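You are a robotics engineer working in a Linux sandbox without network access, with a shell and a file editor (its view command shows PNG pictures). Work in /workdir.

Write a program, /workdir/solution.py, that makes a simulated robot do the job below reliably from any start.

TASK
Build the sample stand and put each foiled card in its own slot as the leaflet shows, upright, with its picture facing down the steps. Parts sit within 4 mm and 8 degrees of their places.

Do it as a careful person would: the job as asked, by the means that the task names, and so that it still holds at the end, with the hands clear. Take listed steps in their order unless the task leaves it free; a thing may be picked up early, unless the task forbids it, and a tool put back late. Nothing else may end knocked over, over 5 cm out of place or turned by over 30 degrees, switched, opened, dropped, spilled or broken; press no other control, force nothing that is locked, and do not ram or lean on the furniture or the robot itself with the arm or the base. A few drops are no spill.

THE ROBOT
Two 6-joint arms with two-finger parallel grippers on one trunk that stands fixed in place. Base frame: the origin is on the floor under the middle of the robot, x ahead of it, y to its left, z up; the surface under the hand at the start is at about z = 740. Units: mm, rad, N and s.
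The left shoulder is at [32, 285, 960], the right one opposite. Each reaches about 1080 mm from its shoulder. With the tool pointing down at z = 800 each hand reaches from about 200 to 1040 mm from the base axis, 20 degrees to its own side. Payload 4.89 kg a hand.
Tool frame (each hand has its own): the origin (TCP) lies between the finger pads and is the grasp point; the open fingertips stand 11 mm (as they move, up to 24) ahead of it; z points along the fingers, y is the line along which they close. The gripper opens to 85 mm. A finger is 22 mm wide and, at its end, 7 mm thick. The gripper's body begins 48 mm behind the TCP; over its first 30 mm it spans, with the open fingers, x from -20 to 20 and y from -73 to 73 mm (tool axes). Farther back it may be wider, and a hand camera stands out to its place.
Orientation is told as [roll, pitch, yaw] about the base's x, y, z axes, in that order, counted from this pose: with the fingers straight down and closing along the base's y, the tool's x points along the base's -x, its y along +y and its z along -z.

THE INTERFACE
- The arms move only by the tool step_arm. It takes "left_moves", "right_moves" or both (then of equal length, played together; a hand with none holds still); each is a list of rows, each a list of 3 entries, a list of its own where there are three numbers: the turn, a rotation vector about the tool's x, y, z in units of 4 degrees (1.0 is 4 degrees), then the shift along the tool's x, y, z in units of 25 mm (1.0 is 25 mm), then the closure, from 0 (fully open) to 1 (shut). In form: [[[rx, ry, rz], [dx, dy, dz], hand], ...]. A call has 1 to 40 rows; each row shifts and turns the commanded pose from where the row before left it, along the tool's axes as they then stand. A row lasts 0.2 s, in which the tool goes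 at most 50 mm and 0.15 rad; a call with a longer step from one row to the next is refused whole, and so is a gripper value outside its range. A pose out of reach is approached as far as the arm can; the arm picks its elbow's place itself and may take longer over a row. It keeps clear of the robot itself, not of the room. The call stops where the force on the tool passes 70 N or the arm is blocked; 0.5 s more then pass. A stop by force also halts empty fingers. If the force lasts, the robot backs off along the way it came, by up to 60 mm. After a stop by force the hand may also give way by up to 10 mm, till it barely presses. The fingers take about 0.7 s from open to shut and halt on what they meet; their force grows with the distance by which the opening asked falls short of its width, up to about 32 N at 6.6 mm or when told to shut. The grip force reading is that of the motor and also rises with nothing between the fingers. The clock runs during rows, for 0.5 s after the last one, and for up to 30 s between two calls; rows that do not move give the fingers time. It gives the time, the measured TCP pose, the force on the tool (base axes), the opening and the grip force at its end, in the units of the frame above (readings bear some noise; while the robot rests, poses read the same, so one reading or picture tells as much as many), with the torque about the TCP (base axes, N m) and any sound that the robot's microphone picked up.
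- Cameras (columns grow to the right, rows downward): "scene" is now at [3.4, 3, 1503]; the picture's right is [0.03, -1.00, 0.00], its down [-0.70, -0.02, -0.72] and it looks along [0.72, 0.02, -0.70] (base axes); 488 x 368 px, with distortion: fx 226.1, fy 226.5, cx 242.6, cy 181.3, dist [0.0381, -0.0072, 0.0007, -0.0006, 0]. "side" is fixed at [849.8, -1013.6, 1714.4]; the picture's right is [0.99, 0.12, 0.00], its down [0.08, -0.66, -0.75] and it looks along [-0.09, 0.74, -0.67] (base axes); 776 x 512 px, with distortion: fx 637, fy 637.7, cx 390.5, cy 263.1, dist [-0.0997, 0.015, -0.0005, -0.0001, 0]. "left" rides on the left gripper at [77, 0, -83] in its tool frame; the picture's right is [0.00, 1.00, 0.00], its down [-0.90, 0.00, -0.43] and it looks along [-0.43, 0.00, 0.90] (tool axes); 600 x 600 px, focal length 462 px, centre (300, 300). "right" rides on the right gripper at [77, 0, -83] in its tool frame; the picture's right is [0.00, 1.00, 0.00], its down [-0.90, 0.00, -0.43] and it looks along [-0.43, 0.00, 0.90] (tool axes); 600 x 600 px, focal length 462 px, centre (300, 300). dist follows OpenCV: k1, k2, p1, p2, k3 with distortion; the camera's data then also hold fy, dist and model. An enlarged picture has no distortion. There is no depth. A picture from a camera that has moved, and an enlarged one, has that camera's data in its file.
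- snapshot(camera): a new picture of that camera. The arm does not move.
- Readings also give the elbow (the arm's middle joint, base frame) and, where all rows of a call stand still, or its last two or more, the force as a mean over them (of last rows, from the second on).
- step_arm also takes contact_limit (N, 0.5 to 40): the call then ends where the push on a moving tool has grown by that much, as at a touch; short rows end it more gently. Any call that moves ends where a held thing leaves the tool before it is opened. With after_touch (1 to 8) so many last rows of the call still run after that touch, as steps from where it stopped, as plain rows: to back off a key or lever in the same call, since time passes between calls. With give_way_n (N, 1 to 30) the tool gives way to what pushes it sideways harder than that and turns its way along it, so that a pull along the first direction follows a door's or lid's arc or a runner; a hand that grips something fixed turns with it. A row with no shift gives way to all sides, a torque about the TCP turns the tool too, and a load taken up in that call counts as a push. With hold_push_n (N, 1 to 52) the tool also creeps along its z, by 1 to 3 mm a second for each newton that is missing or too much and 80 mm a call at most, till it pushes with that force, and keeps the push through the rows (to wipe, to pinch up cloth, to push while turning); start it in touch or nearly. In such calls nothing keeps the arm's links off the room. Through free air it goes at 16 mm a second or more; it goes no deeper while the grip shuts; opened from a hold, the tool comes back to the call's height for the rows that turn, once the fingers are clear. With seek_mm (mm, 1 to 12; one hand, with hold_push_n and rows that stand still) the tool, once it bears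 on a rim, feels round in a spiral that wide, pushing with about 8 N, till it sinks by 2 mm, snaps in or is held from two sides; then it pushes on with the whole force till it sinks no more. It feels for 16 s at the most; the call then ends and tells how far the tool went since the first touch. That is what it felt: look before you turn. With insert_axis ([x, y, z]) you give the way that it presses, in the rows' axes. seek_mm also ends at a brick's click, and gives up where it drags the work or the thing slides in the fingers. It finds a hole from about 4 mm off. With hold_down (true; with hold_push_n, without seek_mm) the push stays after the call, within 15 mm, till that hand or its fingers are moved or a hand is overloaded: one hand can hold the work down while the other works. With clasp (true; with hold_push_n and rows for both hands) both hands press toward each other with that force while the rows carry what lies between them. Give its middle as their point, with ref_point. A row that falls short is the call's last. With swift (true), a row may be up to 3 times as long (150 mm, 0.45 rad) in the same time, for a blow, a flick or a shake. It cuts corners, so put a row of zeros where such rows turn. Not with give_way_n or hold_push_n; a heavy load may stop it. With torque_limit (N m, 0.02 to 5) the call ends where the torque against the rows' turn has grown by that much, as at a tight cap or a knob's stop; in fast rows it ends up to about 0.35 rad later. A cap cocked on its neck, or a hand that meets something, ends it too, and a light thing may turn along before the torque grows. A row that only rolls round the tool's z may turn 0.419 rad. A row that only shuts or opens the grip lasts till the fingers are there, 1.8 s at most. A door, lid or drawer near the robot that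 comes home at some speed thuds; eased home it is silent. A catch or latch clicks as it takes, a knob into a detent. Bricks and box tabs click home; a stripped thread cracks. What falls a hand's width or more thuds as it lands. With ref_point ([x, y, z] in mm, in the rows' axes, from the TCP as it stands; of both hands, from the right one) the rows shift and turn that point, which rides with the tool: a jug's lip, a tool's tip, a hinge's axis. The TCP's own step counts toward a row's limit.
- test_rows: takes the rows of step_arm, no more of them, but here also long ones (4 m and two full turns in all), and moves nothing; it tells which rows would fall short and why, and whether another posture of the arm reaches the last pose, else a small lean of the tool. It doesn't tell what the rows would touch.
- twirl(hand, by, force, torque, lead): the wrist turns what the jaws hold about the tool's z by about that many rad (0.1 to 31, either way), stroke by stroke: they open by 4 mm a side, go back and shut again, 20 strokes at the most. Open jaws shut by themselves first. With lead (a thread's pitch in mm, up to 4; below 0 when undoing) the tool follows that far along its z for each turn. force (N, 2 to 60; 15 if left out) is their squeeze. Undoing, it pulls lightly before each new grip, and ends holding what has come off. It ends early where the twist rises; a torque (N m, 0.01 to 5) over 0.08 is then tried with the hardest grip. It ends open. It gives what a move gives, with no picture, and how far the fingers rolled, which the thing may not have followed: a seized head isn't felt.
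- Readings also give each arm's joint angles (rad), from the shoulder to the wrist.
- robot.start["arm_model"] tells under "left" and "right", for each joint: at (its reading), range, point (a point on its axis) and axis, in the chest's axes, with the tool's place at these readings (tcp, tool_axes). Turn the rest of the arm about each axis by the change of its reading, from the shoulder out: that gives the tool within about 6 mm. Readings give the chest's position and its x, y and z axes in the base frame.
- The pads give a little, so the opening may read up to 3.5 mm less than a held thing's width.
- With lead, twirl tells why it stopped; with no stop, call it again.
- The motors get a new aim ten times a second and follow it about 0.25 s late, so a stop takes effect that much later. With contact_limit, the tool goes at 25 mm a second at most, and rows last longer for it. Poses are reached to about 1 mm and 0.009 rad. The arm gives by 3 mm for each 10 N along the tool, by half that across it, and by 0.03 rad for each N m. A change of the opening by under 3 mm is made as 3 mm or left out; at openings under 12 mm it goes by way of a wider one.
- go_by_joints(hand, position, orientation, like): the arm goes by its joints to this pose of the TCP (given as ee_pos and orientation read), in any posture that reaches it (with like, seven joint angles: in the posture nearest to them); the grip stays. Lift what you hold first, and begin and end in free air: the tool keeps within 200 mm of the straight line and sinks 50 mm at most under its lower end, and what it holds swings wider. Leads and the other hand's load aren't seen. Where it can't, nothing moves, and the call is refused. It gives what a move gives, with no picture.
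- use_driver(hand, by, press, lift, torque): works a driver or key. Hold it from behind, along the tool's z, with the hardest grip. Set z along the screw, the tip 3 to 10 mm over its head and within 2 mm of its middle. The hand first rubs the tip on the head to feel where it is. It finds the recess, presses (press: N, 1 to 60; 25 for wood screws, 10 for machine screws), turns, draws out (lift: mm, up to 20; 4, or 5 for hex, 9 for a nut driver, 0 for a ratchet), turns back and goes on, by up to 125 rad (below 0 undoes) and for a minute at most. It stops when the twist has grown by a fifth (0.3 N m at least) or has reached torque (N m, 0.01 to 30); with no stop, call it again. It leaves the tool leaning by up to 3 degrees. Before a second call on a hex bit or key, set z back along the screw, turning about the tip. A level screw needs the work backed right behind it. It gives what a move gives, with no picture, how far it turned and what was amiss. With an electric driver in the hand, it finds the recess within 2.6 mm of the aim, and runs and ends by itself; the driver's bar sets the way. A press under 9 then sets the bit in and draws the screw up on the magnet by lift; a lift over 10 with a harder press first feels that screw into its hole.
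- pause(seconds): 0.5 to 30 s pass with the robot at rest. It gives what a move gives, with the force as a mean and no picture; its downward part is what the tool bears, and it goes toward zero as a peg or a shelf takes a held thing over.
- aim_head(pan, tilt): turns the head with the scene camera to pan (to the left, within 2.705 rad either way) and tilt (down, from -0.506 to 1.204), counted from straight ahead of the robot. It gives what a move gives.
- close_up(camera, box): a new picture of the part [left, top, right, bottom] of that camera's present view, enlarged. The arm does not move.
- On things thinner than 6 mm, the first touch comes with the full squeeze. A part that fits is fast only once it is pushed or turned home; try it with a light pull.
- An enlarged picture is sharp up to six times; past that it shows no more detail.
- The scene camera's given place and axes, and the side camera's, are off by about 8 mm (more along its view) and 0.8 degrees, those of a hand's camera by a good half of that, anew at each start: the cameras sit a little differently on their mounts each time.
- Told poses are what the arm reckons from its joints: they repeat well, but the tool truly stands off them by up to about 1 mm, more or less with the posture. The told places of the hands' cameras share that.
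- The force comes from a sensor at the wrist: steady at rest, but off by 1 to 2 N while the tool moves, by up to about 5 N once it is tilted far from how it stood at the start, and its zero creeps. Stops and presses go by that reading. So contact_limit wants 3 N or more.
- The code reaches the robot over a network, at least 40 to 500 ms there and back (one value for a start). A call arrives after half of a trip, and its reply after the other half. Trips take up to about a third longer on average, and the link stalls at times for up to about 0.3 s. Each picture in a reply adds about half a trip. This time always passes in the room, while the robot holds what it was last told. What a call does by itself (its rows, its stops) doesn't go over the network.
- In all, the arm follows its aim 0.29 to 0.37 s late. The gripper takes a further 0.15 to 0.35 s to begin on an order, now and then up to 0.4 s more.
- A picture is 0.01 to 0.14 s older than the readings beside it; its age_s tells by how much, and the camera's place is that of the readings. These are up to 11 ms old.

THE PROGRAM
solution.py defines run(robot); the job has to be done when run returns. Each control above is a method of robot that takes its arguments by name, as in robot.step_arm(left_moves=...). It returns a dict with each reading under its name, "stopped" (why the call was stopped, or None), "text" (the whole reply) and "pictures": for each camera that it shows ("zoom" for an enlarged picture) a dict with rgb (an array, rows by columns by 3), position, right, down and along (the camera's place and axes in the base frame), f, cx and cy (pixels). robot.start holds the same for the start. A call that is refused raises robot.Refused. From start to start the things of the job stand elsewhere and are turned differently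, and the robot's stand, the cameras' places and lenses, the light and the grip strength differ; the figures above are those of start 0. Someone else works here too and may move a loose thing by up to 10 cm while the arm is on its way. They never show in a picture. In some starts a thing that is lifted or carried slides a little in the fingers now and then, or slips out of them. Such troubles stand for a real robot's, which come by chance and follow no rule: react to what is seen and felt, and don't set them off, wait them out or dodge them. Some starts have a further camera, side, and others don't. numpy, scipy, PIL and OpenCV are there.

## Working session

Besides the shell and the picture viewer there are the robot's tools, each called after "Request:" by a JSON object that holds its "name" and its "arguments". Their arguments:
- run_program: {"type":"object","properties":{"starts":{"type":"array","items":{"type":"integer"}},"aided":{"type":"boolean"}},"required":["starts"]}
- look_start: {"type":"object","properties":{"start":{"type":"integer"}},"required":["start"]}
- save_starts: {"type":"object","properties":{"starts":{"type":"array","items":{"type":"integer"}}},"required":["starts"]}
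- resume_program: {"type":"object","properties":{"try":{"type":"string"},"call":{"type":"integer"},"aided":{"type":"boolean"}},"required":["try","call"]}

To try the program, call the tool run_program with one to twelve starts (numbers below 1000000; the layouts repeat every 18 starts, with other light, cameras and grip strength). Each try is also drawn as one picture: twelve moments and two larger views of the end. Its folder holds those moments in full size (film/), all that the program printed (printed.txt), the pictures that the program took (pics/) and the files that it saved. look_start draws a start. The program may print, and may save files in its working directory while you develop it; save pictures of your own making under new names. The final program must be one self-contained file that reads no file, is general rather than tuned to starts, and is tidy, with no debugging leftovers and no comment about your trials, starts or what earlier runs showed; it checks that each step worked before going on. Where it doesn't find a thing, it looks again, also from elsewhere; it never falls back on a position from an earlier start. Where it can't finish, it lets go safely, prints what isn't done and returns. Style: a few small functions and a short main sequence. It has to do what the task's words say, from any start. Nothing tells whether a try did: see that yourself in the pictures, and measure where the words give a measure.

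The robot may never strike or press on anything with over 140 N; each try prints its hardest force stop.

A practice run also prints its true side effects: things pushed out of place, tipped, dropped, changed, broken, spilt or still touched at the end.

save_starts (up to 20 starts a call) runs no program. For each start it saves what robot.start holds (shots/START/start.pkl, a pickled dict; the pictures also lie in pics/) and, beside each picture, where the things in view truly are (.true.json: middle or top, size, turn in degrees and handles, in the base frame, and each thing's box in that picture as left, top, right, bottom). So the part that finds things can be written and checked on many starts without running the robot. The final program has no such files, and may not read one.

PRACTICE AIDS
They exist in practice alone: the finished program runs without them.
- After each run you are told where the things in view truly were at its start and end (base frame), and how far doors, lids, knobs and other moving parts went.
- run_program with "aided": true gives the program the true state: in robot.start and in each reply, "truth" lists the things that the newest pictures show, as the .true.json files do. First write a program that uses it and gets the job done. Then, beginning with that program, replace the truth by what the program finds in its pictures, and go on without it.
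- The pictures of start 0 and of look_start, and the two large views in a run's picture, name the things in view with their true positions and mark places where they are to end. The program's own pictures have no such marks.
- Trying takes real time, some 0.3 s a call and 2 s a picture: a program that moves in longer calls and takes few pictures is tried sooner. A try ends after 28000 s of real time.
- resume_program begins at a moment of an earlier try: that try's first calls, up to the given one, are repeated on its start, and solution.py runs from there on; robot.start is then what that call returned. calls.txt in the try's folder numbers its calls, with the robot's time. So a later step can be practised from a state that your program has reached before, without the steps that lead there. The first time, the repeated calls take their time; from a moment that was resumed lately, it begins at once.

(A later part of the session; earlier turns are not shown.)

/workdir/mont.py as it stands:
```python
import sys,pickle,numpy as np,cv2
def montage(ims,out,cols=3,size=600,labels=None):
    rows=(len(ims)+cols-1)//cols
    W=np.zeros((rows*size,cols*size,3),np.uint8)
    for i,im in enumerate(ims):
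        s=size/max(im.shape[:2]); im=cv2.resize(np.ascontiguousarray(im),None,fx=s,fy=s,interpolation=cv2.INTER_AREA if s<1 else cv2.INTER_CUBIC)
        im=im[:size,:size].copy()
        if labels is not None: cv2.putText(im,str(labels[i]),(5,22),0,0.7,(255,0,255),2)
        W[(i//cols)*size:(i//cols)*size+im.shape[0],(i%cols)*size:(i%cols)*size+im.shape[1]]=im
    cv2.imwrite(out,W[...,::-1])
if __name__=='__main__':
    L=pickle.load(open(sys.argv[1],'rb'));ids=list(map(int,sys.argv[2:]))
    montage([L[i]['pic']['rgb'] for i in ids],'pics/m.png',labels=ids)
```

Request:
{"name": "run_program", "arguments": {"starts": [5,100,101,102,103,105,106,107]}}

```text
start 5: the program ran to its end; ended at 630 s after 289 calls; force stops 0; side effects: none; picture: runs/010_start5/film.png
truly, at the start (base frame, mm): stepped cheek middle [720.0, 305.0, 798.0], turned -90.0 degrees; stepped cheek middle [886.0, 305.0, 798.0], turned -90.0 degrees; card rail middle [908.0, 264.0, 761.0], turned 174.0 degrees; flower sample middle [753.0, -333.0, 789.0], turned -90.0 degrees; star sample middle [853.0, -247.0, 789.0], turned -90.0 degrees; wreath sample middle [703.0, -247.0, 789.0], turned -90.0 degrees; card rail middle [803.0, 185.0, 761.0], turned 0.0 degrees; star sample middle [803.0, -333.0, 789.0], turned -90.0 degrees; wreath sample middle [903.0, -247.0, 789.0], turned -90.0 degrees; flower sample middle [703.0, -333.0, 789.0], turned -90.0 degrees; card rail middle [803.0, 130.0, 761.0], turned 0.0 degrees; wreath sample middle [803.0, -247.0, 789.0], turned -90.0 degrees; flower sample middle [753.0, -247.0, 789.0], turned -90.0 degrees; star sample middle [853.0, -333.0, 789.0], turned -90.0 degrees; folded blue t-shirt middle [824.0, 475.0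, 771.0], turned -89.0 degrees; folded blue t-shirt middle [823.0, 466.0, 750.0], turned -91.0 degrees
truly, at the end (base frame, mm): stepped cheek middle [811.0, -151.0, 806.0], turned -90.0 degrees; stepped cheek middle [814.0, 59.0, 806.0], turned -91.0 degrees; card rail middle [855.0, -46.0, 851.0], turned 89.0 degrees; flower sample middle [770.0, 18.0, 833.0], turned -90.0 degrees; star sample middle [769.0, -46.0, 833.0], turned -91.0 degrees; wreath sample middle [765.0, -110.0, 833.0], turned -91.0 degrees; card rail middle [812.0, -46.0, 825.0], turned -91.0 degrees; star sample middle [812.0, 18.0, 860.0], turned -91.0 degrees; wreath sample middle [798.0, -126.0, 833.0], turned -91.0 degrees; flower sample middle [703.0, -333.0, 789.0], turned -90.0 degrees; card rail middle [769.0, -46.0, 799.0], turned 89.0 degrees; wreath sample middle [803.0, -247.0, 789.0], turned -90.0 degrees; flower sample middle [753.0, -247.0, 789.0], turned -90.0 degrees; star sample middle [853.0, -333.0, 789.0], turned -90.0 degrees; folded blue t-shirt middle [824.0, 475.0, 771.0], turned -89.0 degrees; folded blue t-shirt middle [823.0, 466.0, 750.0], turned -91.0 degrees
f step 1 True 0.95 0.80 mm 1.70 deg [768.54  17.6  833.86]
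   SEATED blue star card of step 1 True 1.00 0.76 mm 0.92 deg [767.93 -46.15 834.08]
   SEATED black wreath card of step 1 True 0.96 2.00 mm 1.61 deg [ 765.24 -110.35  833.55]
   SEATED black star card of step 2 True 0.96 2.28 mm 0.86 deg [810.8   17.13 859.86]
   #287 fit(4 views) card 0.24 d=-0.84 -0.86 0.09 0.13 -0.07 -0.21 | 0.24 0.89 0.94 0.13 0.13 0.88 0.22 0.15 0.94 0.12 0.13 0.17 0.25 0.14 0.25
AGAIN card ('cream', 'star') [ 852.93 -333.61  751.35] [ 0.3   0.03 89.43]
AGAIN card ('blue', 'wreath') [ 801.71 -247.58  751.77] [ 0.83  0.16 89.6 ]
AGAIN card ('black', 'flower') [ 751.89 -247.49  752.23] [ 0.58  0.11 89.75]
AGAIN card ('blue', 'flower') [ 702.26 -333.16  752.17] [ 0.18 -0.07 90.03]
Setback: the cream wreath card of step 2 is not in sight.
Not done: cream wreath card of step 2, blue flower card of step 2, blue wreath card of step 3, black flower card of step 3, cream star card of step 3



                                                                                                                                                                                                                                                                                                                                                                                                                                                                                                                                                                                                                                                                                                                                                                                                                                                                                                                                                                                                                                                                                                                                                                                                                                                                                                                                                                                                                                                                                                                                       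                     
cpu 77.1 calls 290

start 100: the program ran to its end; ended at 318 s after 86 calls; force stops 0; side effects: none; picture: runs/010_start100/film.png
truly, at the start (base frame, mm): stepped cheek middle [770.0, 255.0, 798.0], turned -90.0 degrees; stepped cheek middle [936.0, 255.0, 798.0], turned -90.0 degrees; card rail middle [853.0, 190.0, 761.0], turned 0.0 degrees; flower sample middle [803.0, -383.0, 789.0], turned -90.0 degrees; star sample middle [903.0, -297.0, 789.0], turned -90.0 degrees; wreath sample middle [753.0, -297.0, 789.0], turned -90.0 degrees; card rail middle [893.0, 117.0, 761.0], turned -167.0 degrees; star sample middle [853.0, -383.0, 789.0], turned -90.0 degrees; wreath sample middle [953.0, -297.0, 789.0], turned -90.0 degrees; flower sample middle [753.0, -383.0, 789.0], turned -90.0 degrees; card rail middle [698.0, -84.0, 761.0], turned 105.0 degrees; wreath sample middle [853.0, -297.0, 789.0], turned -90.0 degrees; flower sample middle [803.0, -297.0, 789.0], turned -90.0 degrees; star sample middle [903.0, -383.0, 789.0], turned -90.0 degrees
truly, at the end (base frame, mm): stepped cheek middle [770.0, 255.0, 798.0], turned -90.0 degrees; stepped cheek middle [936.0, 255.0, 798.0], turned -90.0 degrees; card rail middle [853.0, 190.0, 761.0], turned 0.0 degrees; flower sample middle [803.0, -383.0, 789.0], turned -90.0 degrees; star sample middle [903.0, -297.0, 789.0], turned -90.0 degrees; wreath sample middle [753.0, -297.0, 789.0], turned -90.0 degrees; card rail middle [893.0, 117.0, 761.0], turned -167.0 degrees; star sample middle [853.0, -383.0, 789.0], turned -90.0 degrees; wreath sample middle [953.0, -297.0, 789.0], turned -90.0 degrees; flower sample middle [753.0, -383.0, 789.0],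 turned -90.0 degrees; card rail middle [698.0, -84.0, 761.0], turned 105.0 degrees; wreath sample middle [853.0, -297.0, 789.0], turned -90.0 degrees; flower sample middle [803.0, -297.0, 789.0], turned -90.0 degrees; star sample middle [903.0, -383.0, 789.0], turned -90.0 degrees; folded blue t-shirt middle [874.0, 425.0, 771.0], turned -89.0 degrees; folded blue t-shirt middle [873.0, 417.0, 750.0], turned -91.0 degrees
8] [ 0.68 -0.05 89.6 ]
AGAIN card ('black', 'wreath') [ 751.91 -296.87  751.62] [ 0.4   0.08 90.16]
AGAIN cheek None [ 536.09 -392.63  740.  ] [  0.03  -0.   144.3 ]
AGAIN cheek None [773.62 245.07 752.7 ] [-1.03  0.23 -0.09]
AGAIN rail None [856.25 177.29 761.06] [-2.94 -0.69 -0.6 ]
AGAIN rail None [697.03 -84.03 752.02] [  0.2    0.15 -75.35]
AGAIN rail None [ 522.96 -362.45  739.89] [ -0.01   0.01 -33.79]
PLAN cheek None [ 536.09 -392.63  740.  ] right tool z [-0. -0. -1.] x [ 0.81 -0.58 -0.  ] hold [10.  0. 48.] spare 450 75
   #84 search(1 views) cheek 0.12 d=7.63 -2.65 -0.01 0.00 0.01 1.78
Setback: the cheek is not where it was.
Not done: right cheek, left cheek, rail of step 1, rail of step 2, rail of step 3, cream flower card of step 1, blue star card of step 1, black wreath card of step 1, black star card of step 2, cream wreath card of step 2, blue flower card of step 2, blue wreath card of step 3, black flower card of step 3, cream star card of step 3



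                                                                                                                                                                                                                                                                                                                                                                                                                                                                                                                                                                                                                                                                                                                                                                                                                                                                                                                                                                                                                                                                                                                                                                                                                                                                                                                                                                                                                                                                                                                                                            
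cpu 203.6 calls 87

start 101: the program ran to its end; ended at 624 s after 327 calls; force stops 0; side effects: none; picture: runs/010_start101/film.png
truly, at the start (base frame, mm): stepped cheek middle [720.0, 355.0, 798.0], turned -90.0 degrees; stepped cheek middle [886.0, 355.0, 798.0], turned -90.0 degrees; card rail middle [803.0, 290.0, 761.0], turned 0.0 degrees; flower sample middle [753.0, -283.0, 789.0], turned -90.0 degrees; star sample middle [853.0, -197.0, 789.0], turned -90.0 degrees; wreath sample middle [703.0, -197.0, 789.0], turned -90.0 degrees; card rail middle [749.0, 196.0, 761.0], turned 17.0 degrees; star sample middle [803.0, -283.0, 789.0], turned -90.0 degrees; wreath sample middle [903.0, -197.0, 789.0], turned -90.0 degrees; flower sample middle [703.0, -283.0, 789.0], turned -90.0 degrees; card rail middle [953.0, -37.0, 761.0], turned -94.0 degrees; wreath sample middle [803.0, -197.0, 789.0], turned -90.0 degrees; flower sample middle [753.0, -197.0, 789.0], turned -90.0 degrees; star sample middle [853.0, -283.0, 789.0], turned -90.0 degrees; stand plinth middle [813.0, 5.0, 761.0], turned -90.0 degrees; work board middle [803.0, 25.0, 752.0], turned -90.0 degrees
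truly, at the end (base frame, mm): stepped cheek middle [813.0, -98.0, 806.0], turned -89.0 degrees; stepped cheek middle [812.0, 112.0, 806.0], turned -89.0 degrees; card rail middle [812.0, 7.0, 825.0], turned 90.0 degrees; flower sample middle [769.0, 71.0, 833.0], turned -90.0 degrees; star sample middle [768.0, 7.0, 833.0], turned -90.0 degrees; wreath sample middle [771.0, -57.0, 833.0], turned -90.0 degrees; card rail middle [768.0, 7.0, 799.0], turned -90.0 degrees; star sample middle [811.0, 70.0, 859.0], turned -90.0 degrees; wreath sample middle [812.0, 7.0, 859.0], turned -90.0 degrees; flower sample middle [812.0, -57.0, 859.0], turned -90.0 degrees; card rail middle [857.0, 8.0, 851.0], turned -89.0 degrees; wreath sample middle [856.0, 72.0, 885.0], turned -90.0 degrees; flower sample middle [857.0, 8.0, 885.0], turned -89.0 degrees; star sample middle [857.0, -56.0, 885.0], turned -89.0 degrees; folded blue t-shirt middle [824.0, 525.0, 771.0], turned -89.0 degrees; folded blue t-shirt middle [823.0, 516.0, 750.0], turned -91.0 degrees
t(2 views) plinth 0.85 d=-0.63 -0.20 -0.27 -0.03 0.01 0.03 | 0.85 0.99 0.97 0.99 0.97 0.91 0.99 1.00 0.96 0.97 1.00 0.99 0.97 0.96 0.97
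   SEATED cream flower card of step 1 True 0.99 0.73 mm 1.07 deg [767.36  71.45 834.27]
   SEATED blue star card of step 1 True 1.00 0.58 mm 0.34 deg [767.37   6.94 834.03]
   SEATED black wreath card of step 1 True 0.96 1.53 mm 1.36 deg [768.69 -56.33 834.32]
   SEATED black star card of step 2 True 0.97 1.45 mm 0.22 deg [810.15  70.34 860.49]
   SEATED cream wreath card of step 2 True 1.00 1.40 mm 0.29 deg [809.85   6.82 859.78]
   SEATED blue flower card of step 2 True 0.99 1.32 mm 0.52 deg [810.35 -57.09 858.78]
   SEATED blue wreath card of step 3 True 0.97 0.63 mm 0.27 deg [855.58  71.88 886.01]
   SEATED black flower card of step 3 True 0.96 1.94 mm 0.74 deg [857.63   8.35 886.36]
   SEATED cream star card of step 3 True 0.97 0.93 mm 0.25 deg [855.88 -55.49 886.1 ]
The stand is built and all nine cards are in their slots.



                                                                                                                                                                                                                                                                                                                                                                                                                                                                                                                                                                                                                                                                                                                                                                                                                                                                                                                                                                                                                                                                                                                                                                                                                                                                                                                                                                                                                                                                                                                                                            
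cpu 94.9 calls 328

start 102: the program ran to its end; ended at 557 s after 252 calls; force stops 0; side effects: none; picture: runs/010_start102/film.png
truly, at the start (base frame, mm): stepped cheek middle [770.0, 255.0, 798.0], turned -90.0 degrees; stepped cheek middle [936.0, 255.0, 798.0], turned -90.0 degrees; card rail middle [768.0, 199.0, 761.0], turned 168.0 degrees; flower sample middle [803.0, -383.0, 789.0], turned -90.0 degrees; star sample middle [903.0, -297.0, 789.0], turned -90.0 degrees; wreath sample middle [753.0, -297.0, 789.0], turned -90.0 degrees; card rail middle [853.0, 135.0, 761.0], turned 0.0 degrees; star sample middle [853.0, -383.0, 789.0], turned -90.0 degrees; wreath sample middle [953.0, -297.0, 789.0], turned -90.0 degrees; flower sample middle [753.0, -383.0, 789.0], turned -90.0 degrees; card rail middle [853.0, 80.0, 761.0], turned 0.0 degrees; wreath sample middle [853.0, -297.0, 789.0], turned -90.0 degrees; flower sample middle [803.0, -297.0, 789.0], turned -90.0 degrees; star sample middle [903.0, -383.0, 789.0], turned -90.0 degrees; work board middle [853.0, -75.0, 752.0], turned -90.0 degrees
truly, at the end (base frame, mm): stepped cheek middle [863.0, -200.0, 806.0], turned -90.0 degrees; stepped cheek middle [863.0, 10.0, 806.0], turned -90.0 degrees; card rail middle [819.0, -96.0, 799.0], turned 90.0 degrees; flower sample middle [777.0, -381.0, 790.0], turned -90.0 degrees; star sample middle [903.0, -297.0, 789.0], turned -90.0 degrees; wreath sample middle [753.0, -297.0, 789.0], turned -90.0 degrees; card rail middle [907.0, -96.0, 851.0], turned 90.0 degrees; star sample middle [853.0, -383.0, 789.0], turned -90.0 degrees; wreath sample middle [953.0, -297.0, 789.0], turned -90.0 degrees; flower sample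 middle [750.0, -383.0, 790.0], turned -90.0 degrees; card rail middle [863.0, -95.0, 825.0], turned 91.0 degrees; wreath sample middle [853.0, -297.0, 789.0], turned -90.0 degrees; flower sample middle [803.0, -297.0, 789.0], turned -90.0 degrees; star sample middle [903.0, -383.0, 789.0], turned -90.0 degrees; folded blue t-shirt middle [874.0, 425.0, 771.0], turned -89.0 degrees; folded blue t-shirt middle [873.0, 416.0, 750.0], turned -91.0 degrees
 0.11 0.26 0.18 0.27 0.21 0.18 0.17 0.31 0.11 0.24
AGAIN card ('black', 'star') [ 853.11 -383.21  752.19] [ 0.13 -0.01 89.8 ]
AGAIN card ('black', 'flower') [ 802.52 -297.28  752.98] [ 0.36  0.08 89.96]
AGAIN card ('blue', 'wreath') [ 852.48 -297.25  752.44] [ 0.55  0.06 89.95]
AGAIN card ('blue', 'star') [ 902.5  -297.28  752.49] [ 0.8   0.12 90.02]
AGAIN card ('cream', 'star') [ 903.06 -383.28  752.28] [ 0.43 -0.04 89.62]
AGAIN card ('cream', 'wreath') [ 952.58 -297.25  752.07] [ 0.04 -0.01 90.06]
AGAIN card ('black', 'wreath') [ 752.72 -297.45  752.66] [ 0.18  0.2  89.78]
AGAIN card ('blue', 'flower') [ 749.71 -382.83  752.12] [ 0.92 -0.35 89.8 ]
Setback: the cream flower card of step 1 is not in sight.
Not done: cream flower card of step 1, blue star card of step 1, black wreath card of step 1, black star card of step 2, cream wreath card of step 2, blue flower card of step 2, blue wreath card of step 3, black flower card of step 3, cream star card of step 3



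                                                                                                                                                                                                                                                                                                                                                                                                                                                                                                                                                                                                                                                                                                                                                                                                                                                                                                                                                                                                                                                                                                                                                                                                                                                                                                                                                                                                                                                                                                                                                            
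cpu 74.8 calls 253

start 103: the program ran to its end; ended at 802 s after 370 calls; force stops 0; side effects: none; picture: runs/010_start103/film.png
truly, at the start (base frame, mm): stepped cheek middle [770.0, 305.0, 798.0], turned -90.0 degrees; stepped cheek middle [936.0, 305.0, 798.0], turned -90.0 degrees; card rail middle [805.0, 257.0, 761.0], turned 173.0 degrees; flower sample middle [803.0, -333.0, 789.0], turned -90.0 degrees; star sample middle [903.0, -247.0, 789.0], turned -90.0 degrees; wreath sample middle [753.0, -247.0, 789.0], turned -90.0 degrees; card rail middle [863.0, 176.0, 761.0], turned 179.0 degrees; star sample middle [853.0, -333.0, 789.0], turned -90.0 degrees; wreath sample middle [953.0, -247.0, 789.0], turned -90.0 degrees; flower sample middle [753.0, -333.0, 789.0], turned -90.0 degrees; card rail middle [853.0, 130.0, 761.0], turned 0.0 degrees; wreath sample middle [853.0, -247.0, 789.0], turned -90.0 degrees; flower sample middle [803.0, -247.0, 789.0], turned -90.0 degrees; star sample middle [903.0, -333.0, 789.0], turned -90.0 degrees
truly, at the end (base frame, mm): stepped cheek middle [862.0, -150.0, 806.0], turned -90.0 degrees; stepped cheek middle [863.0, 60.0, 806.0], turned -90.0 degrees; card rail middle [818.0, -46.0, 799.0], turned 90.0 degrees; flower sample middle [818.0, 18.0, 833.0], turned -90.0 degrees; star sample middle [818.0, -46.0, 833.0], turned -90.0 degrees; wreath sample middle [818.0, -110.0, 833.0], turned -90.0 degrees; card rail middle [906.0, -45.0, 851.0], turned -90.0 degrees; star sample middle [862.0, 19.0, 859.0], turned -90.0 degrees; wreath sample middle [863.0, -46.0, 859.0], turned -90.0 degrees; flower sample middle [862.0, -110.0, 859.0], turned -90.0 degrees; card rail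 middle [862.0, -46.0, 825.0], turned 90.0 degrees; wreath sample middle [905.0, 19.0, 885.0], turned -90.0 degrees; flower sample middle [906.0, -45.0, 885.0], turned -91.0 degrees; star sample middle [907.0, -110.0, 885.0], turned -90.0 degrees; folded blue t-shirt middle [874.0, 475.0, 771.0], turned -89.0 degrees; folded blue t-shirt middle [873.0, 466.0, 750.0], turned -91.0 degrees
plinth 0.88 d=0.03 -0.20 -0.24 -0.07 -0.04 -0.11 | 0.88 0.95 0.95 0.99 0.99 0.99 1.00 0.99 0.97 0.99 1.00 0.99 0.98 0.94 0.94
   SEATED cream flower card of step 1 True 1.00 0.78 mm 0.24 deg [816.19  18.06 833.78]
   SEATED blue star card of step 1 True 0.99 0.42 mm 0.30 deg [816.36 -45.85 833.56]
   SEATED black wreath card of step 1 True 0.97 0.61 mm 0.49 deg [ 816.74 -109.81  834.11]
   SEATED black star card of step 2 True 0.99 0.88 mm 0.35 deg [861.49  18.44 858.95]
   SEATED cream wreath card of step 2 True 1.00 0.94 mm 0.44 deg [861.58 -46.01 859.89]
   SEATED blue flower card of step 2 True 0.99 0.62 mm 0.95 deg [ 860.67 -109.99  860.12]
   SEATED blue wreath card of step 3 True 0.98 1.36 mm 2.10 deg [904.46  18.53 885.21]
   SEATED black flower card of step 3 True 0.94 0.31 mm 0.87 deg [905.99 -45.3  885.06]
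   SEATED cream star card of step 3 True 0.94 0.86 mm 0.49 deg [ 904.94 -109.76  885.53]
The stand is built and all nine cards are in their slots.



                                                                                                                                                                                                                                                                                                                                                                                                                                                                                                                                                                                                                                                                                                                                                                                                                                                                                                                                                                                                                                                                                                                                                                                                                                                                                                                                                                                                                                                                                                                                                            
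cpu 103.9 calls 371

start 105: the program ran to its end; ended at 675 s after 339 calls; force stops 0; side effects: none; picture: runs/010_start105/film.png
truly, at the start (base frame, mm): stepped cheek middle [720.0, 255.0, 798.0], turned -90.0 degrees; stepped cheek middle [886.0, 255.0, 798.0], turned -90.0 degrees; card rail middle [803.0, 190.0, 761.0], turned 0.0 degrees; flower sample middle [753.0, -383.0, 789.0], turned -90.0 degrees; star sample middle [853.0, -297.0, 789.0], turned -90.0 degrees; wreath sample middle [703.0, -297.0, 789.0], turned -90.0 degrees; card rail middle [803.0, 135.0, 761.0], turned 0.0 degrees; star sample middle [803.0, -383.0, 789.0], turned -90.0 degrees; wreath sample middle [903.0, -297.0, 789.0], turned -90.0 degrees; flower sample middle [703.0, -383.0, 789.0], turned -90.0 degrees; card rail middle [803.0, 80.0, 761.0], turned 0.0 degrees; wreath sample middle [803.0, -297.0, 789.0], turned -90.0 degrees; flower sample middle [753.0, -297.0, 789.0], turned -90.0 degrees; star sample middle [853.0, -383.0, 789.0], turned -90.0 degrees; work board middle [803.0, -75.0, 752.0], turned -90.0 degrees; stand plinth middle [813.0, -95.0, 761.0], turned -90.0 degrees
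truly, at the end (base frame, mm): stepped cheek middle [813.0, -200.0, 806.0], turned -90.0 degrees; stepped cheek middle [813.0, 10.0, 806.0], turned -90.0 degrees; card rail middle [769.0, -95.0, 799.0], turned -90.0 degrees; flower sample middle [769.0, -31.0, 833.0], turned -89.0 degrees; star sample middle [769.0, -95.0, 833.0], turned -90.0 degrees; wreath sample middle [771.0, -159.0, 833.0], turned -90.0 degrees; card rail middle [857.0, -96.0, 851.0], turned 90.0 degrees; star sample middle [811.0, -31.0, 859.0], turned -90.0 degrees; wreath sample middle [812.0, -95.0, 859.0], turned -90.0 degrees; flower sample middle [813.0, -158.0, 859.0], turned -90.0 degrees; card rail middle [812.0, -95.0, 825.0], turned 90.0 degrees; wreath sample middle [859.0, -32.0, 885.0], turned -90.0 degrees; flower sample middle [857.0, -96.0, 885.0], turned -90.0 degrees; star sample middle [857.0, -160.0, 885.0], turned -90.0 degrees; folded blue t-shirt middle [824.0, 425.0, 771.0], turned -89.0 degrees; folded blue t-shirt middle [823.0, 416.0, 750.0], turned -91.0 degrees
 plinth 0.95 d=-0.75 -0.14 -0.18 0.04 -0.01 -0.08 | 0.95 0.95 0.93 0.99 0.99 0.96 0.94 1.00 0.95 0.96 0.98 0.99 0.99 0.98 0.95
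   SEATED cream flower card of step 1 True 0.94 1.33 mm 0.75 deg [767.46 -31.   833.03]
   SEATED blue star card of step 1 True 1.00 0.41 mm 0.47 deg [768.3  -95.1  834.62]
   SEATED black wreath card of step 1 True 0.95 1.52 mm 0.29 deg [ 769.8  -158.91  835.26]
   SEATED black star card of step 2 True 0.96 1.90 mm 1.54 deg [809.75 -30.45 859.84]
   SEATED cream wreath card of step 2 True 0.98 0.81 mm 0.26 deg [811.39 -95.   860.84]
   SEATED blue flower card of step 2 True 0.99 1.27 mm 0.55 deg [ 811.19 -158.44  861.03]
   SEATED blue wreath card of step 3 True 0.99 2.73 mm 0.76 deg [859.45 -31.56 886.42]
   SEATED black flower card of step 3 True 0.98 1.39 mm 0.91 deg [857.38 -96.14 887.03]
   SEATED cream star card of step 3 True 0.95 1.38 mm 0.76 deg [ 856.01 -159.58  887.34]
The stand is built and all nine cards are in their slots.



                                                                                                                                                                                                                                                                                                                                                                                                                                                                                                                                                                                                                                                                                                                                                                                                                                                                                                                                                                                                                                                                                                                                                                                                                                                                                                                                                                                                                                                                                                                                                            
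cpu 95.9 calls 340

start 106: the program ran to its end; ended at 633 s after 312 calls; force stops 0; side effects: none; picture: runs/010_start106/film.png
truly, at the start (base frame, mm): stepped cheek middle [720.0, 305.0, 798.0], turned -90.0 degrees; stepped cheek middle [886.0, 305.0, 798.0], turned -90.0 degrees; card rail middle [803.0, 240.0, 761.0], turned 0.0 degrees; flower sample middle [753.0, -333.0, 789.0], turned -90.0 degrees; star sample middle [853.0, -247.0, 789.0], turned -90.0 degrees; wreath sample middle [703.0, -247.0, 789.0], turned -90.0 degrees; card rail middle [803.0, 185.0, 761.0], turned 0.0 degrees; star sample middle [803.0, -333.0, 789.0], turned -90.0 degrees; wreath sample middle [903.0, -247.0, 789.0], turned -90.0 degrees; flower sample middle [703.0, -333.0, 789.0], turned -90.0 degrees; card rail middle [803.0, 130.0, 761.0], turned 0.0 degrees; wreath sample middle [803.0, -247.0, 789.0], turned -90.0 degrees; flower sample middle [753.0, -247.0, 789.0], turned -90.0 degrees; star sample middle [853.0, -333.0, 789.0], turned -90.0 degrees; stand plinth middle [813.0, -45.0, 761.0], turned -90.0 degrees
truly, at the end (base frame, mm): stepped cheek middle [812.0, -150.0, 806.0], turned -90.0 degrees; stepped cheek middle [812.0, 60.0, 806.0], turned -90.0 degrees; card rail middle [856.0, -45.0, 851.0], turned -90.0 degrees; flower sample middle [769.0, 18.0, 833.0], turned -90.0 degrees; star sample middle [842.0, -243.0, 765.0], turned -90.0 degrees; wreath sample middle [703.0, -247.0, 789.0], turned -90.0 degrees; card rail middle [769.0, -45.0, 799.0], turned 90.0 degrees; star sample middle [803.0, -333.0, 789.0], turned -90.0 degrees; wreath sample middle [903.0, -247.0, 789.0], turned -90.0 degrees; flower sample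 middle [703.0, -333.0, 789.0], turned -90.0 degrees; card rail middle [812.0, -45.0, 825.0], turned -90.0 degrees; wreath sample middle [800.0, -247.0, 789.0], turned -90.0 degrees; flower sample middle [753.0, -247.0, 789.0], turned -90.0 degrees; star sample middle [853.0, -333.0, 789.0], turned -90.0 degrees; folded blue t-shirt middle [824.0, 475.0, 771.0], turned -89.0 degrees; folded blue t-shirt middle [823.0, 467.0, 750.0], turned -91.0 degrees
   #310 fit(4 views) card 0.69 d=0.35 0.58 0.70 0.44 0.17 -0.22 | 0.69 0.92 0.88 0.38 0.90 0.83 0.22 0.95 0.92 0.06 0.15 0.22 0.16 0.11 0.19 0.18 0.26 0.22
AGAIN card ('black', 'star') [ 802.67 -332.66  751.77] [ 0.45  0.01 89.8 ]
AGAIN card ('cream', 'star') [ 852.89 -332.75  751.77] [ 0.55  0.09 89.69]
AGAIN card ('black', 'flower') [ 752.82 -246.57  752.27] [ 0.03  0.06 90.14]
AGAIN card ('cream', 'wreath') [ 902.53 -246.42  751.44] [-0.17 -0.1  90.17]
AGAIN card ('blue', 'wreath') [ 801.43 -246.96  751.12] [-3.7   0.31 89.78]
AGAIN card ('blue', 'flower') [ 702.78 -332.63  752.45] [ 0.03 -0.06 90.21]
AGAIN card ('black', 'wreath') [ 702.16 -246.91  752.19] [ 0.46  0.23 89.84]
Setback: the blue star card of step 1 is not in sight.
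Not done: blue star card of step 1, black wreath card of step 1, black star card of step 2, cream wreath card of step 2, blue flower card of step 2, blue wreath card of step 3, black flower card of step 3, cream star card of step 3



                                                                                                                                                                                                                                                                                                                                                                                                                                                                                                                                                                                                                                                                                                                                                                                                                                                                                                                                                                                                                                                                                                                                                                                                                                                                                                                                                                                                                                                                                                                                                            
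cpu 101.4 calls 313

start 107: the program ran to its end; ended at 295 s after 96 calls; force stops 0; side effects: none; picture: runs/010_start107/film.png
truly, at the start (base frame, mm): stepped cheek middle [720.0, 305.0, 798.0], turned -90.0 degrees; stepped cheek middle [886.0, 305.0, 798.0], turned -90.0 degrees; card rail middle [789.0, 228.0, 761.0], turned -1.0 degrees; flower sample middle [753.0, -333.0, 789.0], turned -90.0 degrees; star sample middle [853.0, -247.0, 789.0], turned -90.0 degrees; wreath sample middle [703.0, -247.0, 789.0], turned -90.0 degrees; card rail middle [803.0, 185.0, 761.0], turned 0.0 degrees; star sample middle [803.0, -333.0, 789.0], turned -90.0 degrees; wreath sample middle [903.0, -247.0, 789.0], turned -90.0 degrees; flower sample middle [703.0, -333.0, 789.0], turned -90.0 degrees; card rail middle [742.0, 137.0, 761.0], turned -173.0 degrees; wreath sample middle [803.0, -247.0, 789.0], turned -90.0 degrees; flower sample middle [753.0, -247.0, 789.0], turned -90.0 degrees; star sample middle [853.0, -333.0, 789.0], turned -90.0 degrees; stand plinth middle [813.0, -45.0, 761.0], turned -90.0 degrees; work board middle [803.0, -25.0, 752.0], turned -90.0 degrees
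truly, at the end (base frame, mm): stepped cheek middle [720.0, 305.0, 798.0], turned -90.0 degrees; stepped cheek middle [813.0, -150.0, 806.0], turned -90.0 degrees; card rail middle [789.0, 228.0, 761.0], turned -1.0 degrees; flower sample middle [753.0, -333.0, 789.0], turned -90.0 degrees; star sample middle [853.0, -247.0, 789.0], turned -90.0 degrees; wreath sample middle [703.0, -247.0, 789.0], turned -90.0 degrees; card rail middle [803.0, 185.0, 761.0], turned 0.0 degrees; star sample middle [803.0, -333.0, 789.0], turned -90.0 degrees; wreath sample middle [903.0, -247.0, 789.0], turned -90.0 degrees; flower sample middle [703.0, -333.0, 789.0], turned -90.0 degrees; card rail middle [742.0, 137.0, 761.0], turned -173.0 degrees; wreath sample middle [803.0, -247.0, 789.0], turned -90.0 degrees; flower sample middle [753.0, -247.0, 789.0], turned -90.0 degrees; star sample middle [853.0, -333.0, 789.0], turned -90.0 degrees; folded blue t-shirt middle [824.0, 475.0, 771.0], turned -89.0 degrees; folded blue t-shirt middle [823.0, 466.0, 750.0], turned -91.0 degrees

AGAIN card ('cream', 'flower') [ 751.95 -333.26  751.4 ] [ 0.36  0.04 89.81]
AGAIN card ('black', 'flower') [ 751.19 -247.09  751.41] [ 0.97  0.1  90.38]
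AGAIN card ('blue', 'flower') [ 701.61 -332.83  751.6 ] [ 0.35 -0.06 90.12]
AGAIN card ('black', 'wreath') [ 701.88 -247.03  751.64] [ 0.17  0.02 89.84]
AGAIN cheek None [1065.75 -490.52  750.56] [  8.36   1.79 158.67]
AGAIN rail None [802.45 183.46 750.82] [-0.37 -0.96  0.32]
AGAIN rail None [790.92 226.47 748.42] [ 0.77 -0.25 -0.56]
AGAIN rail None [1117.77 -323.53  744.89] [-22.01   1.27 162.17]
PLAN none
PLAN none
PLAN none
PLAN none
PLAN none
PLAN none
Setback: no hand can get at the cheek.
Not done: left cheek, rail of step 1, rail of step 2, rail of step 3, cream flower card of step 1, blue star card of step 1, black wreath card of step 1, black star card of step 2, cream wreath card of step 2, blue flower card of step 2, blue wreath card of step 3, black flower card of step 3, cream star card of step 3



                                                                                                                                                                                                                                                                                                                                                                                                                                                                                                                                                                                                                                                                                                                                                                                                                                                                                                                                                                                                                                                                                                                                                                                                                                                                                                                                                                                                                                                                                                                                                            
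cpu 187.2 calls 97
```

```bash
cd /workdir; for s in 5 102 106 103; do echo == $s; grep -n -B7 "Setback" runs/010_start$s/printed.txt | grep -v "AGAIN\|SEATED .* True\|fit(4\|not in sight\|^--" | cut -c1-210 | head -24; done
```

```text
== 5
132-   #135 fit(1 views) rail 0.91 d=0.34 -0.22 -0.09 0.02 -0.01 0.08 | cheek 0.00 d=-0.00 0.00 0.00 -0.00 0.00 -0.00 | cheek 1.00 d=-0.10 -0.04 -0.20 0.08 0.17 -0.08
134-PLAN card ('cream', 'flower') [ 752.9  -333.51  751.79] right tool z [-0. -0. -1.] x [-0.01 -1.    0.  ] hold [-0.    0.   73.82] spare 213 70
135-   #138 search(1 views) card 0.88 d=0.13 0.39 0.08 -0.02 0.00 0.79
136-   #140 feel went [  0.7  -0.3 -29.9] left 0.92 F [-0.1, 0.1, 0.7] T [-0.02, -0.01, 0.02] 
137-   #141 grip 0 -> 2.5  26.5 N  F [-0.3, 0.2, 0.7]
138-   #142 STOP stopped in row 6 (right hand): the held thing left the tool
139:Setback: the right hand was stopped: stopped in row 6 (right hand): the held thing left the tool; the commanded pose is now the measured one.
231-   #249 fit(1 views) card 0.60 d=-0.14 0.79 0.00 -0.03 -0.00 0.12 | rail 0.98 d=0.19 0.20 0.11 -0.00 -0.05 0.23
233-PLAN card ('cream', 'wreath') [ 902.01 -247.49  751.1 ] right tool z [ 0.  0. -1.] x [ 0. -1. -0.] hold [-0.    0.   73.82] spare 54 56
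234-   #251 search(1 views) card 0.90 d=0.19 -0.85 0.07 -0.03 -0.00 -0.00
235-   #253 feel went [  0.1   0.2 -30.4] left 0.80 F [-0.4, 0.6, 1.1] T [-0.08, -0.06, -0.01] 
236-   #254 grip 0 -> 2.5  25.8 N  F [-0.2, 0.5, 0.7]
237-   #256 STOP stopped in row 11 (right hand): the held thing left the tool
238:Setback: the right hand was stopped: stopped in row 11 (right hand): the held thing left the tool; the commanded pose is now the measured one.
== 102
199-   #207 feel went [ 1.1 -0.1 -1.1] left 1.28 F [0.2, 0.9, 2.3] T [0.1, 0.06, 0.04] miss 0.37 | -0.01 -0.01
200-   #208 STOP stopped in row 1 (right hand): touch
201-   #208 feel went [-0.3 -0.3  0.2] left 3.29 F [0.5, 0.2, 0.8] T [0.05, 0.04, 0.02] miss 0.44 | 0.14 0.13
202-   #209 STOP stopped in row 2 (right hand): touch
203-   #209 feel went [ 0.   0.1 -0.1] left 5.02 F [0.5, 0.2, 0.8] T [-0.01, 0.05, 0.03] miss 0.46 | 0.14 0.13
204-   #210 STOP stopped in row 5 (right hand): touch
205-   #210 feel went [-0.1  0.1  0. ] left 10.05 F [0.3, -0.3, 0.6] T [-0.02, -0.01, 0.02] miss 0.56 | 0.24 0.23
206:Setback: the card does not go into its place.
== 106
122-   #126 fit(1 views) rail 0.96 d=-0.42 0.04 -0.03 0.03 0.22 -0.07 | cheek 0.00 d=0.00 -0.00 0.00 0.00 -0.00 0.00 | cheek 1.00 d=-0.77 0.01 -0.04 0.03 0.02 0.10
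124-PLAN rail None [802.63 239.34 752.01] left tool z [ 0.38 -0.   -0.92] x [-0.92  0.   -0.38] hold [ 9.12 -0.   28.84] spare 255 35
125-   #128 search(1 views) rail 0.93 d=-0.70 0.68 -0.47 -0.01 -0.03 -0.02
126-   #130 feel went [ -0.7   1.2 -20.9] left 0.95 F [-1.0, -0.3, 0.4] T [0.05, -0.11, -0.01] 
127-   #131 grip 0 -> 20.1  31.3 N  F [-1.3, -0.3, 1.2]
128-   #132 STOP stopped in row 6 (left hand): the held thing left the tool
129:Setback: the left hand was stopped: stopped in row 6 (left hand): the held thing left the tool; the commanded pose is now the measured one.
238-   #266 search(2 views) card* 0.87 d=-0.04 -0.54 1.82 0.05 -0.02 0.20
239-   #266 fit(3 views) card* 0.87 d=-0.26 -0.14 0.12 0.09 0.15 -0.14 | rail 0.88 d=0.05 -0.31 -0.03 0.03 0.16 -0.17 | cam 0.00 d=-0.03 -0.05 -0.18 0.00 0.02 -0.00
240-   #267 feel went [-1.3  0.  -3.7] left 0.42 F [0.3, 0.5, 0.5] T [-0.06, 0.05, 0.0] miss -0.13 | 0.65 0.52
241-   #268 feel went [ 1.4  0.3 -2.6] left 0.78 F [0.5, 0.9, 0.2] T [-0.13, 0.07, 0.0] miss 0.14 | -0.33 -0.46
242-   #269 feel went [-1.1 -0.3  0.2] left 1.24 F [1.2, 0.3, 2.4] T [-0.01, 0.04, -0.02] miss 0.02 | 0.07 -0.05
243-   #270 STOP stopped in row 6 (right hand): touch
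244-   #270 feel went [0.  0.2 0. ] left 6.54 F [1.0, 0.5, 1.3] T [-0.04, 0.03, -0.02] miss 0.22 | 0.21 0.09
245:Setback: the card does not go into its place.
== 103
135-   #147 feel went [-0.1  1.  -2.3] left 0.32 F [-0.6, 0.0, 0.4] T [-0.02, -0.08, 0.01] miss 0.07 | -0.09 0.06
136-   #148 feel went [-0.1 -0.1 -1.9] left 0.17 F [-0.3, -0.5, 0.4] T [0.07, -0.05, 0.03] miss -0.03 | 0.01 0.16
137-   #149 feel went [ 0.6 -0.6 -5.3] left 0.88 F [-0.6, 0.5, 0.3] T [-0.03, -0.07, 0.03] miss -0.63 | -0.54 -0.50
138-   #150 feel went [-0.4 -0.5 -9.1] left 0.92 F [-0.4, 0.4, 0.1] T [-0.06, -0.08, 0.03] miss -1.13 | -0.19 -0.04
139-   #151 grip 14 -> 13.9  0.1 N  F [-0.4, 0.4, 0.3]
140-   #153 fit(1 views) card 0.50 d=-0.23 3.56 0.06 -0.32 -0.04 0.12 | rail 0.89 d=-0.43 -0.06 -0.13 -0.01 0.01 0.02
141-   SEATED cream flower card of step 1 False 0.50 3.91 mm 0.71 deg [815.2   17.33 833.74]
142:Setback: the cream flower card of step 1 does not sit right.
```

```bash
cd /workdir && sed -n '/PLAN card/,/Setback/p' runs/010_start102/printed.txt | grep -v "STOP" | cut -c1-200 | head -36; echo; sed -n '/PLAN card (.blue., .star.)/,/Setback/p' runs/010_start106/printed.txt | grep -v "STOP" | cut -c1-200 | head -30
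```

```text
PLAN card ('cream', 'flower') [ 803.24 -383.54  753.11] right tool z [ 0. -0. -1.] x [-0.01 -1.    0.  ] hold [-0.    0.   73.82] spare 169 51
   #135 search(1 views) card 0.91 d=-0.45 0.38 0.08 0.01 -0.00 0.69
   #137 feel went [ -0.8   0.1 -31. ] left 0.21 F [0.3, -0.2, -0.6] T [0.01, 0.03, 0.03] 
   #138 grip 0 -> 2.4  23.7 N  F [0.4, -0.2, -0.3]
   #142 search(2 views) card* 0.68 d=0.61 -0.13 -0.77 -0.25 -0.20 -0.08
   #142 fit(2 views) card* 0.71 d=0.37 0.08 -0.13 -0.12 0.33 -0.06 | rail 0.98 d=-0.11 -0.44 0.08 -0.31 0.11 0.15 | cam 0.00 d=-0.00 -0.03 0.06 -0.01 -0.01 0.00
   #144 feel went [  0.8  -0.2 -14.6] left 0.66 F [0.5, -0.4, -0.7] T [0.05, 0.07, 0.03] 
   #146 search(2 views) card* 0.64 d=-0.23 0.06 0.06 -0.05 -0.40 -0.06
   #146 fit(3 views) card* 0.66 d=-0.08 0.28 0.29 0.16 -0.08 0.10 | rail 0.95 d=-0.09 0.08 -0.14 -0.32 0.02 0.15 | cam 0.00 d=0.01 -0.03 0.07 -0.00 0.00 0.00
   #147 feel went [-0.3  0.3 -1.1] left 1.18 F [0.3, 0.1, 1.8] T [0.15, 0.08, 0.04] miss -0.36 | 0.29 -0.31
   #148 feel went [ 0.3 -0.4 -0.1] left 2.98 F [0.4, -0.2, 0.4] T [0.01, 0.06, 0.02] miss -0.54 | 0.03 -0.19
   #149 feel went [0.1 0.5 0. ] left 5.03 F [0.5, -0.4, 0.4] T [0.05, 0.01, 0.01] miss -0.04 | -0.23 -0.44
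   #150 feel went [0. 0. 0.] left 9.67 F [0.3, -0.4, 0.5] T [0.07, 0.0, 0.01] miss -0.04 | -0.23 -0.44
   #154 search(2 views) card* 0.70 d=0.19 0.06 -0.06 -0.23 -0.04 0.05
   #154 fit(2 views) card* 0.70 d=-0.13 0.14 -0.07 0.11 0.14 0.05 | rail 0.98 d=-0.31 0.35 0.07 -0.19 0.02 -0.01 | cam 0.00 d=0.01 -0.01 0.02 -0.01 0.01 -0.00
   #156 feel went [ -0.1   0.2 -14.5] left 0.45 F [0.5, -0.5, 0.0] T [0.05, 0.07, 0.03] miss 0.03 | 0.05 -0.06
   #158 search(2 views) card* 0.73 d=-0.02 0.00 0.27 0.17 -0.21 0.09
   #158 fit(3 views) card* 0.72 d=-0.30 -0.00 0.22 0.16 0.11 0.10 | rail 0.95 d=-0.07 -0.23 0.18 -0.23 0.07 -0.11 | cam 0.00 d=0.01 -0.02 0.04 -0.00 0.02 0.00
   #159 feel went [-1.5  0.  -1.2] left 0.94 F [0.2, -0.3, 2.0] T [0.01, 0.06, 0.02] miss 0.03 | 0.06 0.74
   #160 feel went [0.7 0.2 0.1] left 3.12 F [0.3, 0.1, 0.3] T [-0.02, 0.0, 0.04] miss -0.00 | -0.48 -0.29
   #161 feel went [-0.2 -0.2  0. ] left 5.15 F [0.1, -0.2, 0.7] T [0.06, 0.08, 0.01] miss -0.05 | -0.09 0.48
   #162 feel went [-1.   0.2 -0.2] left 10.04 F [0.5, 0.2, -0.1] T [-0.09, 0.03, 0.02] miss 0.01 | 0.83 1.40
   #166 search(2 views) card* 0.70 d=0.31 -0.03 0.06 -0.04 0.02 0.08
   #166 fit(2 views) card* 0.76 d=-0.10 -0.00 0.19 0.10 0.04 0.10 | rail 0.97 d=0.12 0.07 0.03 -0.09 -0.08 0.25 | cam 0.00 d=0.01 -0.01 0.04 0.00 0.01 -0.00
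   #168 feel went [ -0.1  -0.1 -14.1] left 0.37 F [0.2, -0.3, 0.2] T [0.03, 0.03, 0.02] miss 0.10 | 0.06 0.30
   #170 search(2 views) card* 0.71 d=0.17 0.08 0.03 0.22 -0.04 0.00
   #170 fit(3 views) card* 0.71 d=-0.56 -0.00 -0.01 0.09 0.01 0.12 | rail 0.96 d=-0.27 0.01 -0.04 -0.19 -0.08 -0.02 | cam 0.00 d=0.03 -0.01 0.04 -0.00 0.03 -0.00
   #171 feel went [-0.8  0.2 -0.8] left 1.23 F [0.3, -0.4, 2.0] T [-0.02, 0.08, 0.03] miss -0.00 | -0.52 -0.38
   #172 feel went [0.1 0.  0. ] left 3.20 F [-0.2, 0.3, 0.0] T [-0.06, -0.02, 0.02] miss -0.00 | -0.47 -0.33
   #173 feel went [-0.1  0.   0. ] left 5.08 F [-0.2, -0.5, 0.5] T [0.06, 0.02, 0.02] miss -0.08 | -0.52 -0.38
   #174 feel went [0.1 0.1 0. ] left 10.16 F [0.1, -0.5, 0.1] T [0.07, 0.0, 0.02] miss 0.02 | -0.62 -0.48
   #178 search(2 views) card* 0.70 d=0.23 0.02 0.03 0.04 -0.37 0.02
   #178 fit(2 views) card* 0.69 d=-0.05 0.01 -0.33 -0.00 0.34 0.04 | rail 0.98 d=0.20 0.18 0.03 -0.04 0.06 0.00 | cam 0.00 d=0.01 -0.01 0.03 -0.00 0.01 0.00
   #180 feel went [ -0.3   0.6 -15.1] left 0.99 F [0.0, -0.6, -1.0] T [0.06, 0.0, 0.01] miss 0.77 | -0.03 -0.33
   #182 search(2 views) card* 0.70 d=0.41 -0.01 0.38 0.11 -0.09 0.00
   #182 fit(3 views) card* 0.72 d=-0.59 -0.01 -0.21 -0.03 0.18 0.05 | rail 0.94 d=-0.19 0.00 -0.17 -0.15 -0.03 -0.07 | cam 0.00 d=0.03 -0.01 0.06 -0.00 0.04 -0.00

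PLAN card ('blue', 'star') [ 852.95 -246.74  751.68] right tool z [-0.01 -0.   -1.  ] x [ 0. -1.  0.] hold [-0.    0.   73.82] spare 98 101
   #195 search(1 views) card 0.68 d=0.06 0.58 0.07 0.02 -0.00 0.08
   #197 feel went [ -0.4   0.  -30.7] left 0.61 F [0.0, 0.0, 0.8] T [-0.01, 0.0, 0.02] 
   #198 grip 0 -> 2.5  26.4 N  F [1.7, 0.5, 0.8]
   #202 search(2 views) card* 0.84 d=0.51 -0.11 0.07 0.23 0.10 0.12
   #202 fit(2 views) card* 0.76 d=-0.16 -0.09 0.91 0.17 -0.02 -0.11 | rail 0.96 d=-0.25 0.12 0.03 -0.15 -0.01 0.10 | cam 0.00 d=0.00 -0.04 -0.14 0.01 0.01 -0.00
   #204 feel went [  0.4   0.1 -13.7] left 0.79 F [0.1, 0.5, 0.9] T [-0.07, 0.02, 0.01] 
   #206 search(2 views) card* 0.80 d=0.06 1.43 0.41 0.00 -0.13 -0.58
   #206 fit(3 views) card* 0.87 d=-0.10 0.24 0.93 0.11 0.02 -0.17 | rail 0.92 d=-0.03 -0.32 -0.10 -0.25 0.10 -0.10 | cam 0.00 d=-0.02 -0.06 -0.16 0.02 0.01 -0.00
   #207 feel went [ 0.2  0.1 -3.2] left 0.83 F [0.3, 0.5, 0.6] T [-0.07, 0.04, 0.01] miss -0.00 | 1.11 0.58
   #208 feel went [ 1.1  0.2 -2. ] left 0.22 F [-0.4, 0.4, 0.8] T [-0.07, -0.07, 0.01] miss 0.11 | -0.31 -0.35
   #209 feel went [-0.8 -0.3 -2.3] left 0.47 F [0.5, 0.2, 0.1] T [-0.04, 0.07, 0.01] miss -0.19 | -0.11 0.19
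   #210 feel went [ 0.2  0.1 -0.4] left 4.58 F [0.6, 0.4, 1.1] T [-0.04, 0.05, 0.0] miss -0.01 | -0.35 -0.11
   #214 search(2 views) card* 0.82 d=0.44 1.32 -1.47 -0.16 0.02 -0.65
   #214 fit(2 views) card* 0.87 d=-0.16 0.19 0.85 -0.19 0.05 0.03 | rail 0.95 d=-0.02 -0.19 0.02 -0.09 0.04 -0.05 | cam 0.00 d=-0.03 -0.05 -0.15 0.02 0.01 -0.00
   #216 feel went [  0.   -1.3 -13.9] left 1.07 F [0.1, 0.7, 0.5] T [-0.1, 0.0, 0.02] miss -0.86 | -0.24 -0.05
   #218 search(2 views) card* 0.89 d=0.16 0.26 1.81 0.32 -0.21 -0.18
   #218 fit(3 views) card* 0.93 d=-0.21 0.05 0.41 0.24 -0.01 0.05 | rail 0.88 d=0.04 0.38 -0.11 -0.18 -0.16 0.20 | cam 0.00 d=0.00 -0.05 -0.19 0.00 0.01 -0.01
   #219 feel went [ 0.1  2.2 -3.6] left 0.46 F [0.2, 0.4, 0.7] T [-0.05, 0.01, 0.02] miss 0.31 | -0.21 -0.66
   #220 feel went [-1.2 -0.2 -2.8] left 0.85 F [0.2, 0.4, 0.5] T [-0.07, 0.02, 0.0] miss 0.73 | 0.13 0.17
   #221 feel went [ 1.4 -0.7 -0.3] left 1.77 F [0.1, 0.5, 1.2] T [-0.03, 0.01, 0.0] miss 0.15 | -0.66 -0.57
   #222 feel went [-0.4  0.   0. ] left 6.47 F [0.2, 0.6, 1.7] T [-0.07, -0.03, 0.01] miss 0.01 | -0.27 -0.17
   #226 search(2 views) card* 0.62 d=0.10 -2.70 -2.95 -0.39 0.05 0.36
   #226 fit(2 views) card* 0.86 d=-0.05 0.63 0.26 -0.05 0.15 -0.22 | rail 0.95 d=-0.12 -0.15 -0.17 -0.04 -0.07 0.04 | cam 0.00 d=-0.01 -0.02 -0.12 -0.00 0.01 -0.00
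   #228 feel went [  1.1  -0.2 -12.9] left 0.68 F [0.2, 0.8, 0.5] T [-0.11, 0.01, 0.0] miss 0.15 | -0.32 -0.64
   #230 search(2 views) card* 0.83 d=-0.19 0.61 0.22 -0.11 0.05 -0.39
   #230 fit(3 views) card* 0.85 d=-0.34 0.04 0.05 -0.18 -0.04 -0.20 | rail 0.92 d=-0.06 -0.20 0.08 -0.19 0.08 -0.10 | cam 0.00 d=-0.01 -0.04 -0.14 0.01 0.02 0.00
   #231 feel went [ 0.2 -0.2 -3.6] left 0.66 F [0.1, 0.7, 0.5] T [-0.09, 0.02, 0.02] miss -0.60 | -0.07 0.21
   #232 feel went [ 0.1 -0.2  0. ] left 1.02 F [-0.2, 0.6, 0.5] T [-0.09, -0.04, 0.01] miss -0.13 | 0.10 -0.12
   #233 feel went [-0.2 -0.1 -3.4] left 0.46 F [0.4, 0.5, 0.8] T [-0.07, 0.04, 0.0] miss -0.23 | 0.30 0.08
```

```bash
cd /workdir && python3 replay.py 010_start102 146 -own > /tmp/a.txt; cp pics/m.png pics/m1.png; python3 replay.py 010_start106 218 -own > /tmp/b.txt; python3 -c "
import cv2,numpy as np
a=cv2.imread('pics/m1.png');b=cv2.imread('pics/m.png');print(a.shape,b.shape);cv2.imwrite('pics/m.png',np.vstack([a,b]))"
```

```text
(660, 1980, 3) (660, 1980, 3)
```

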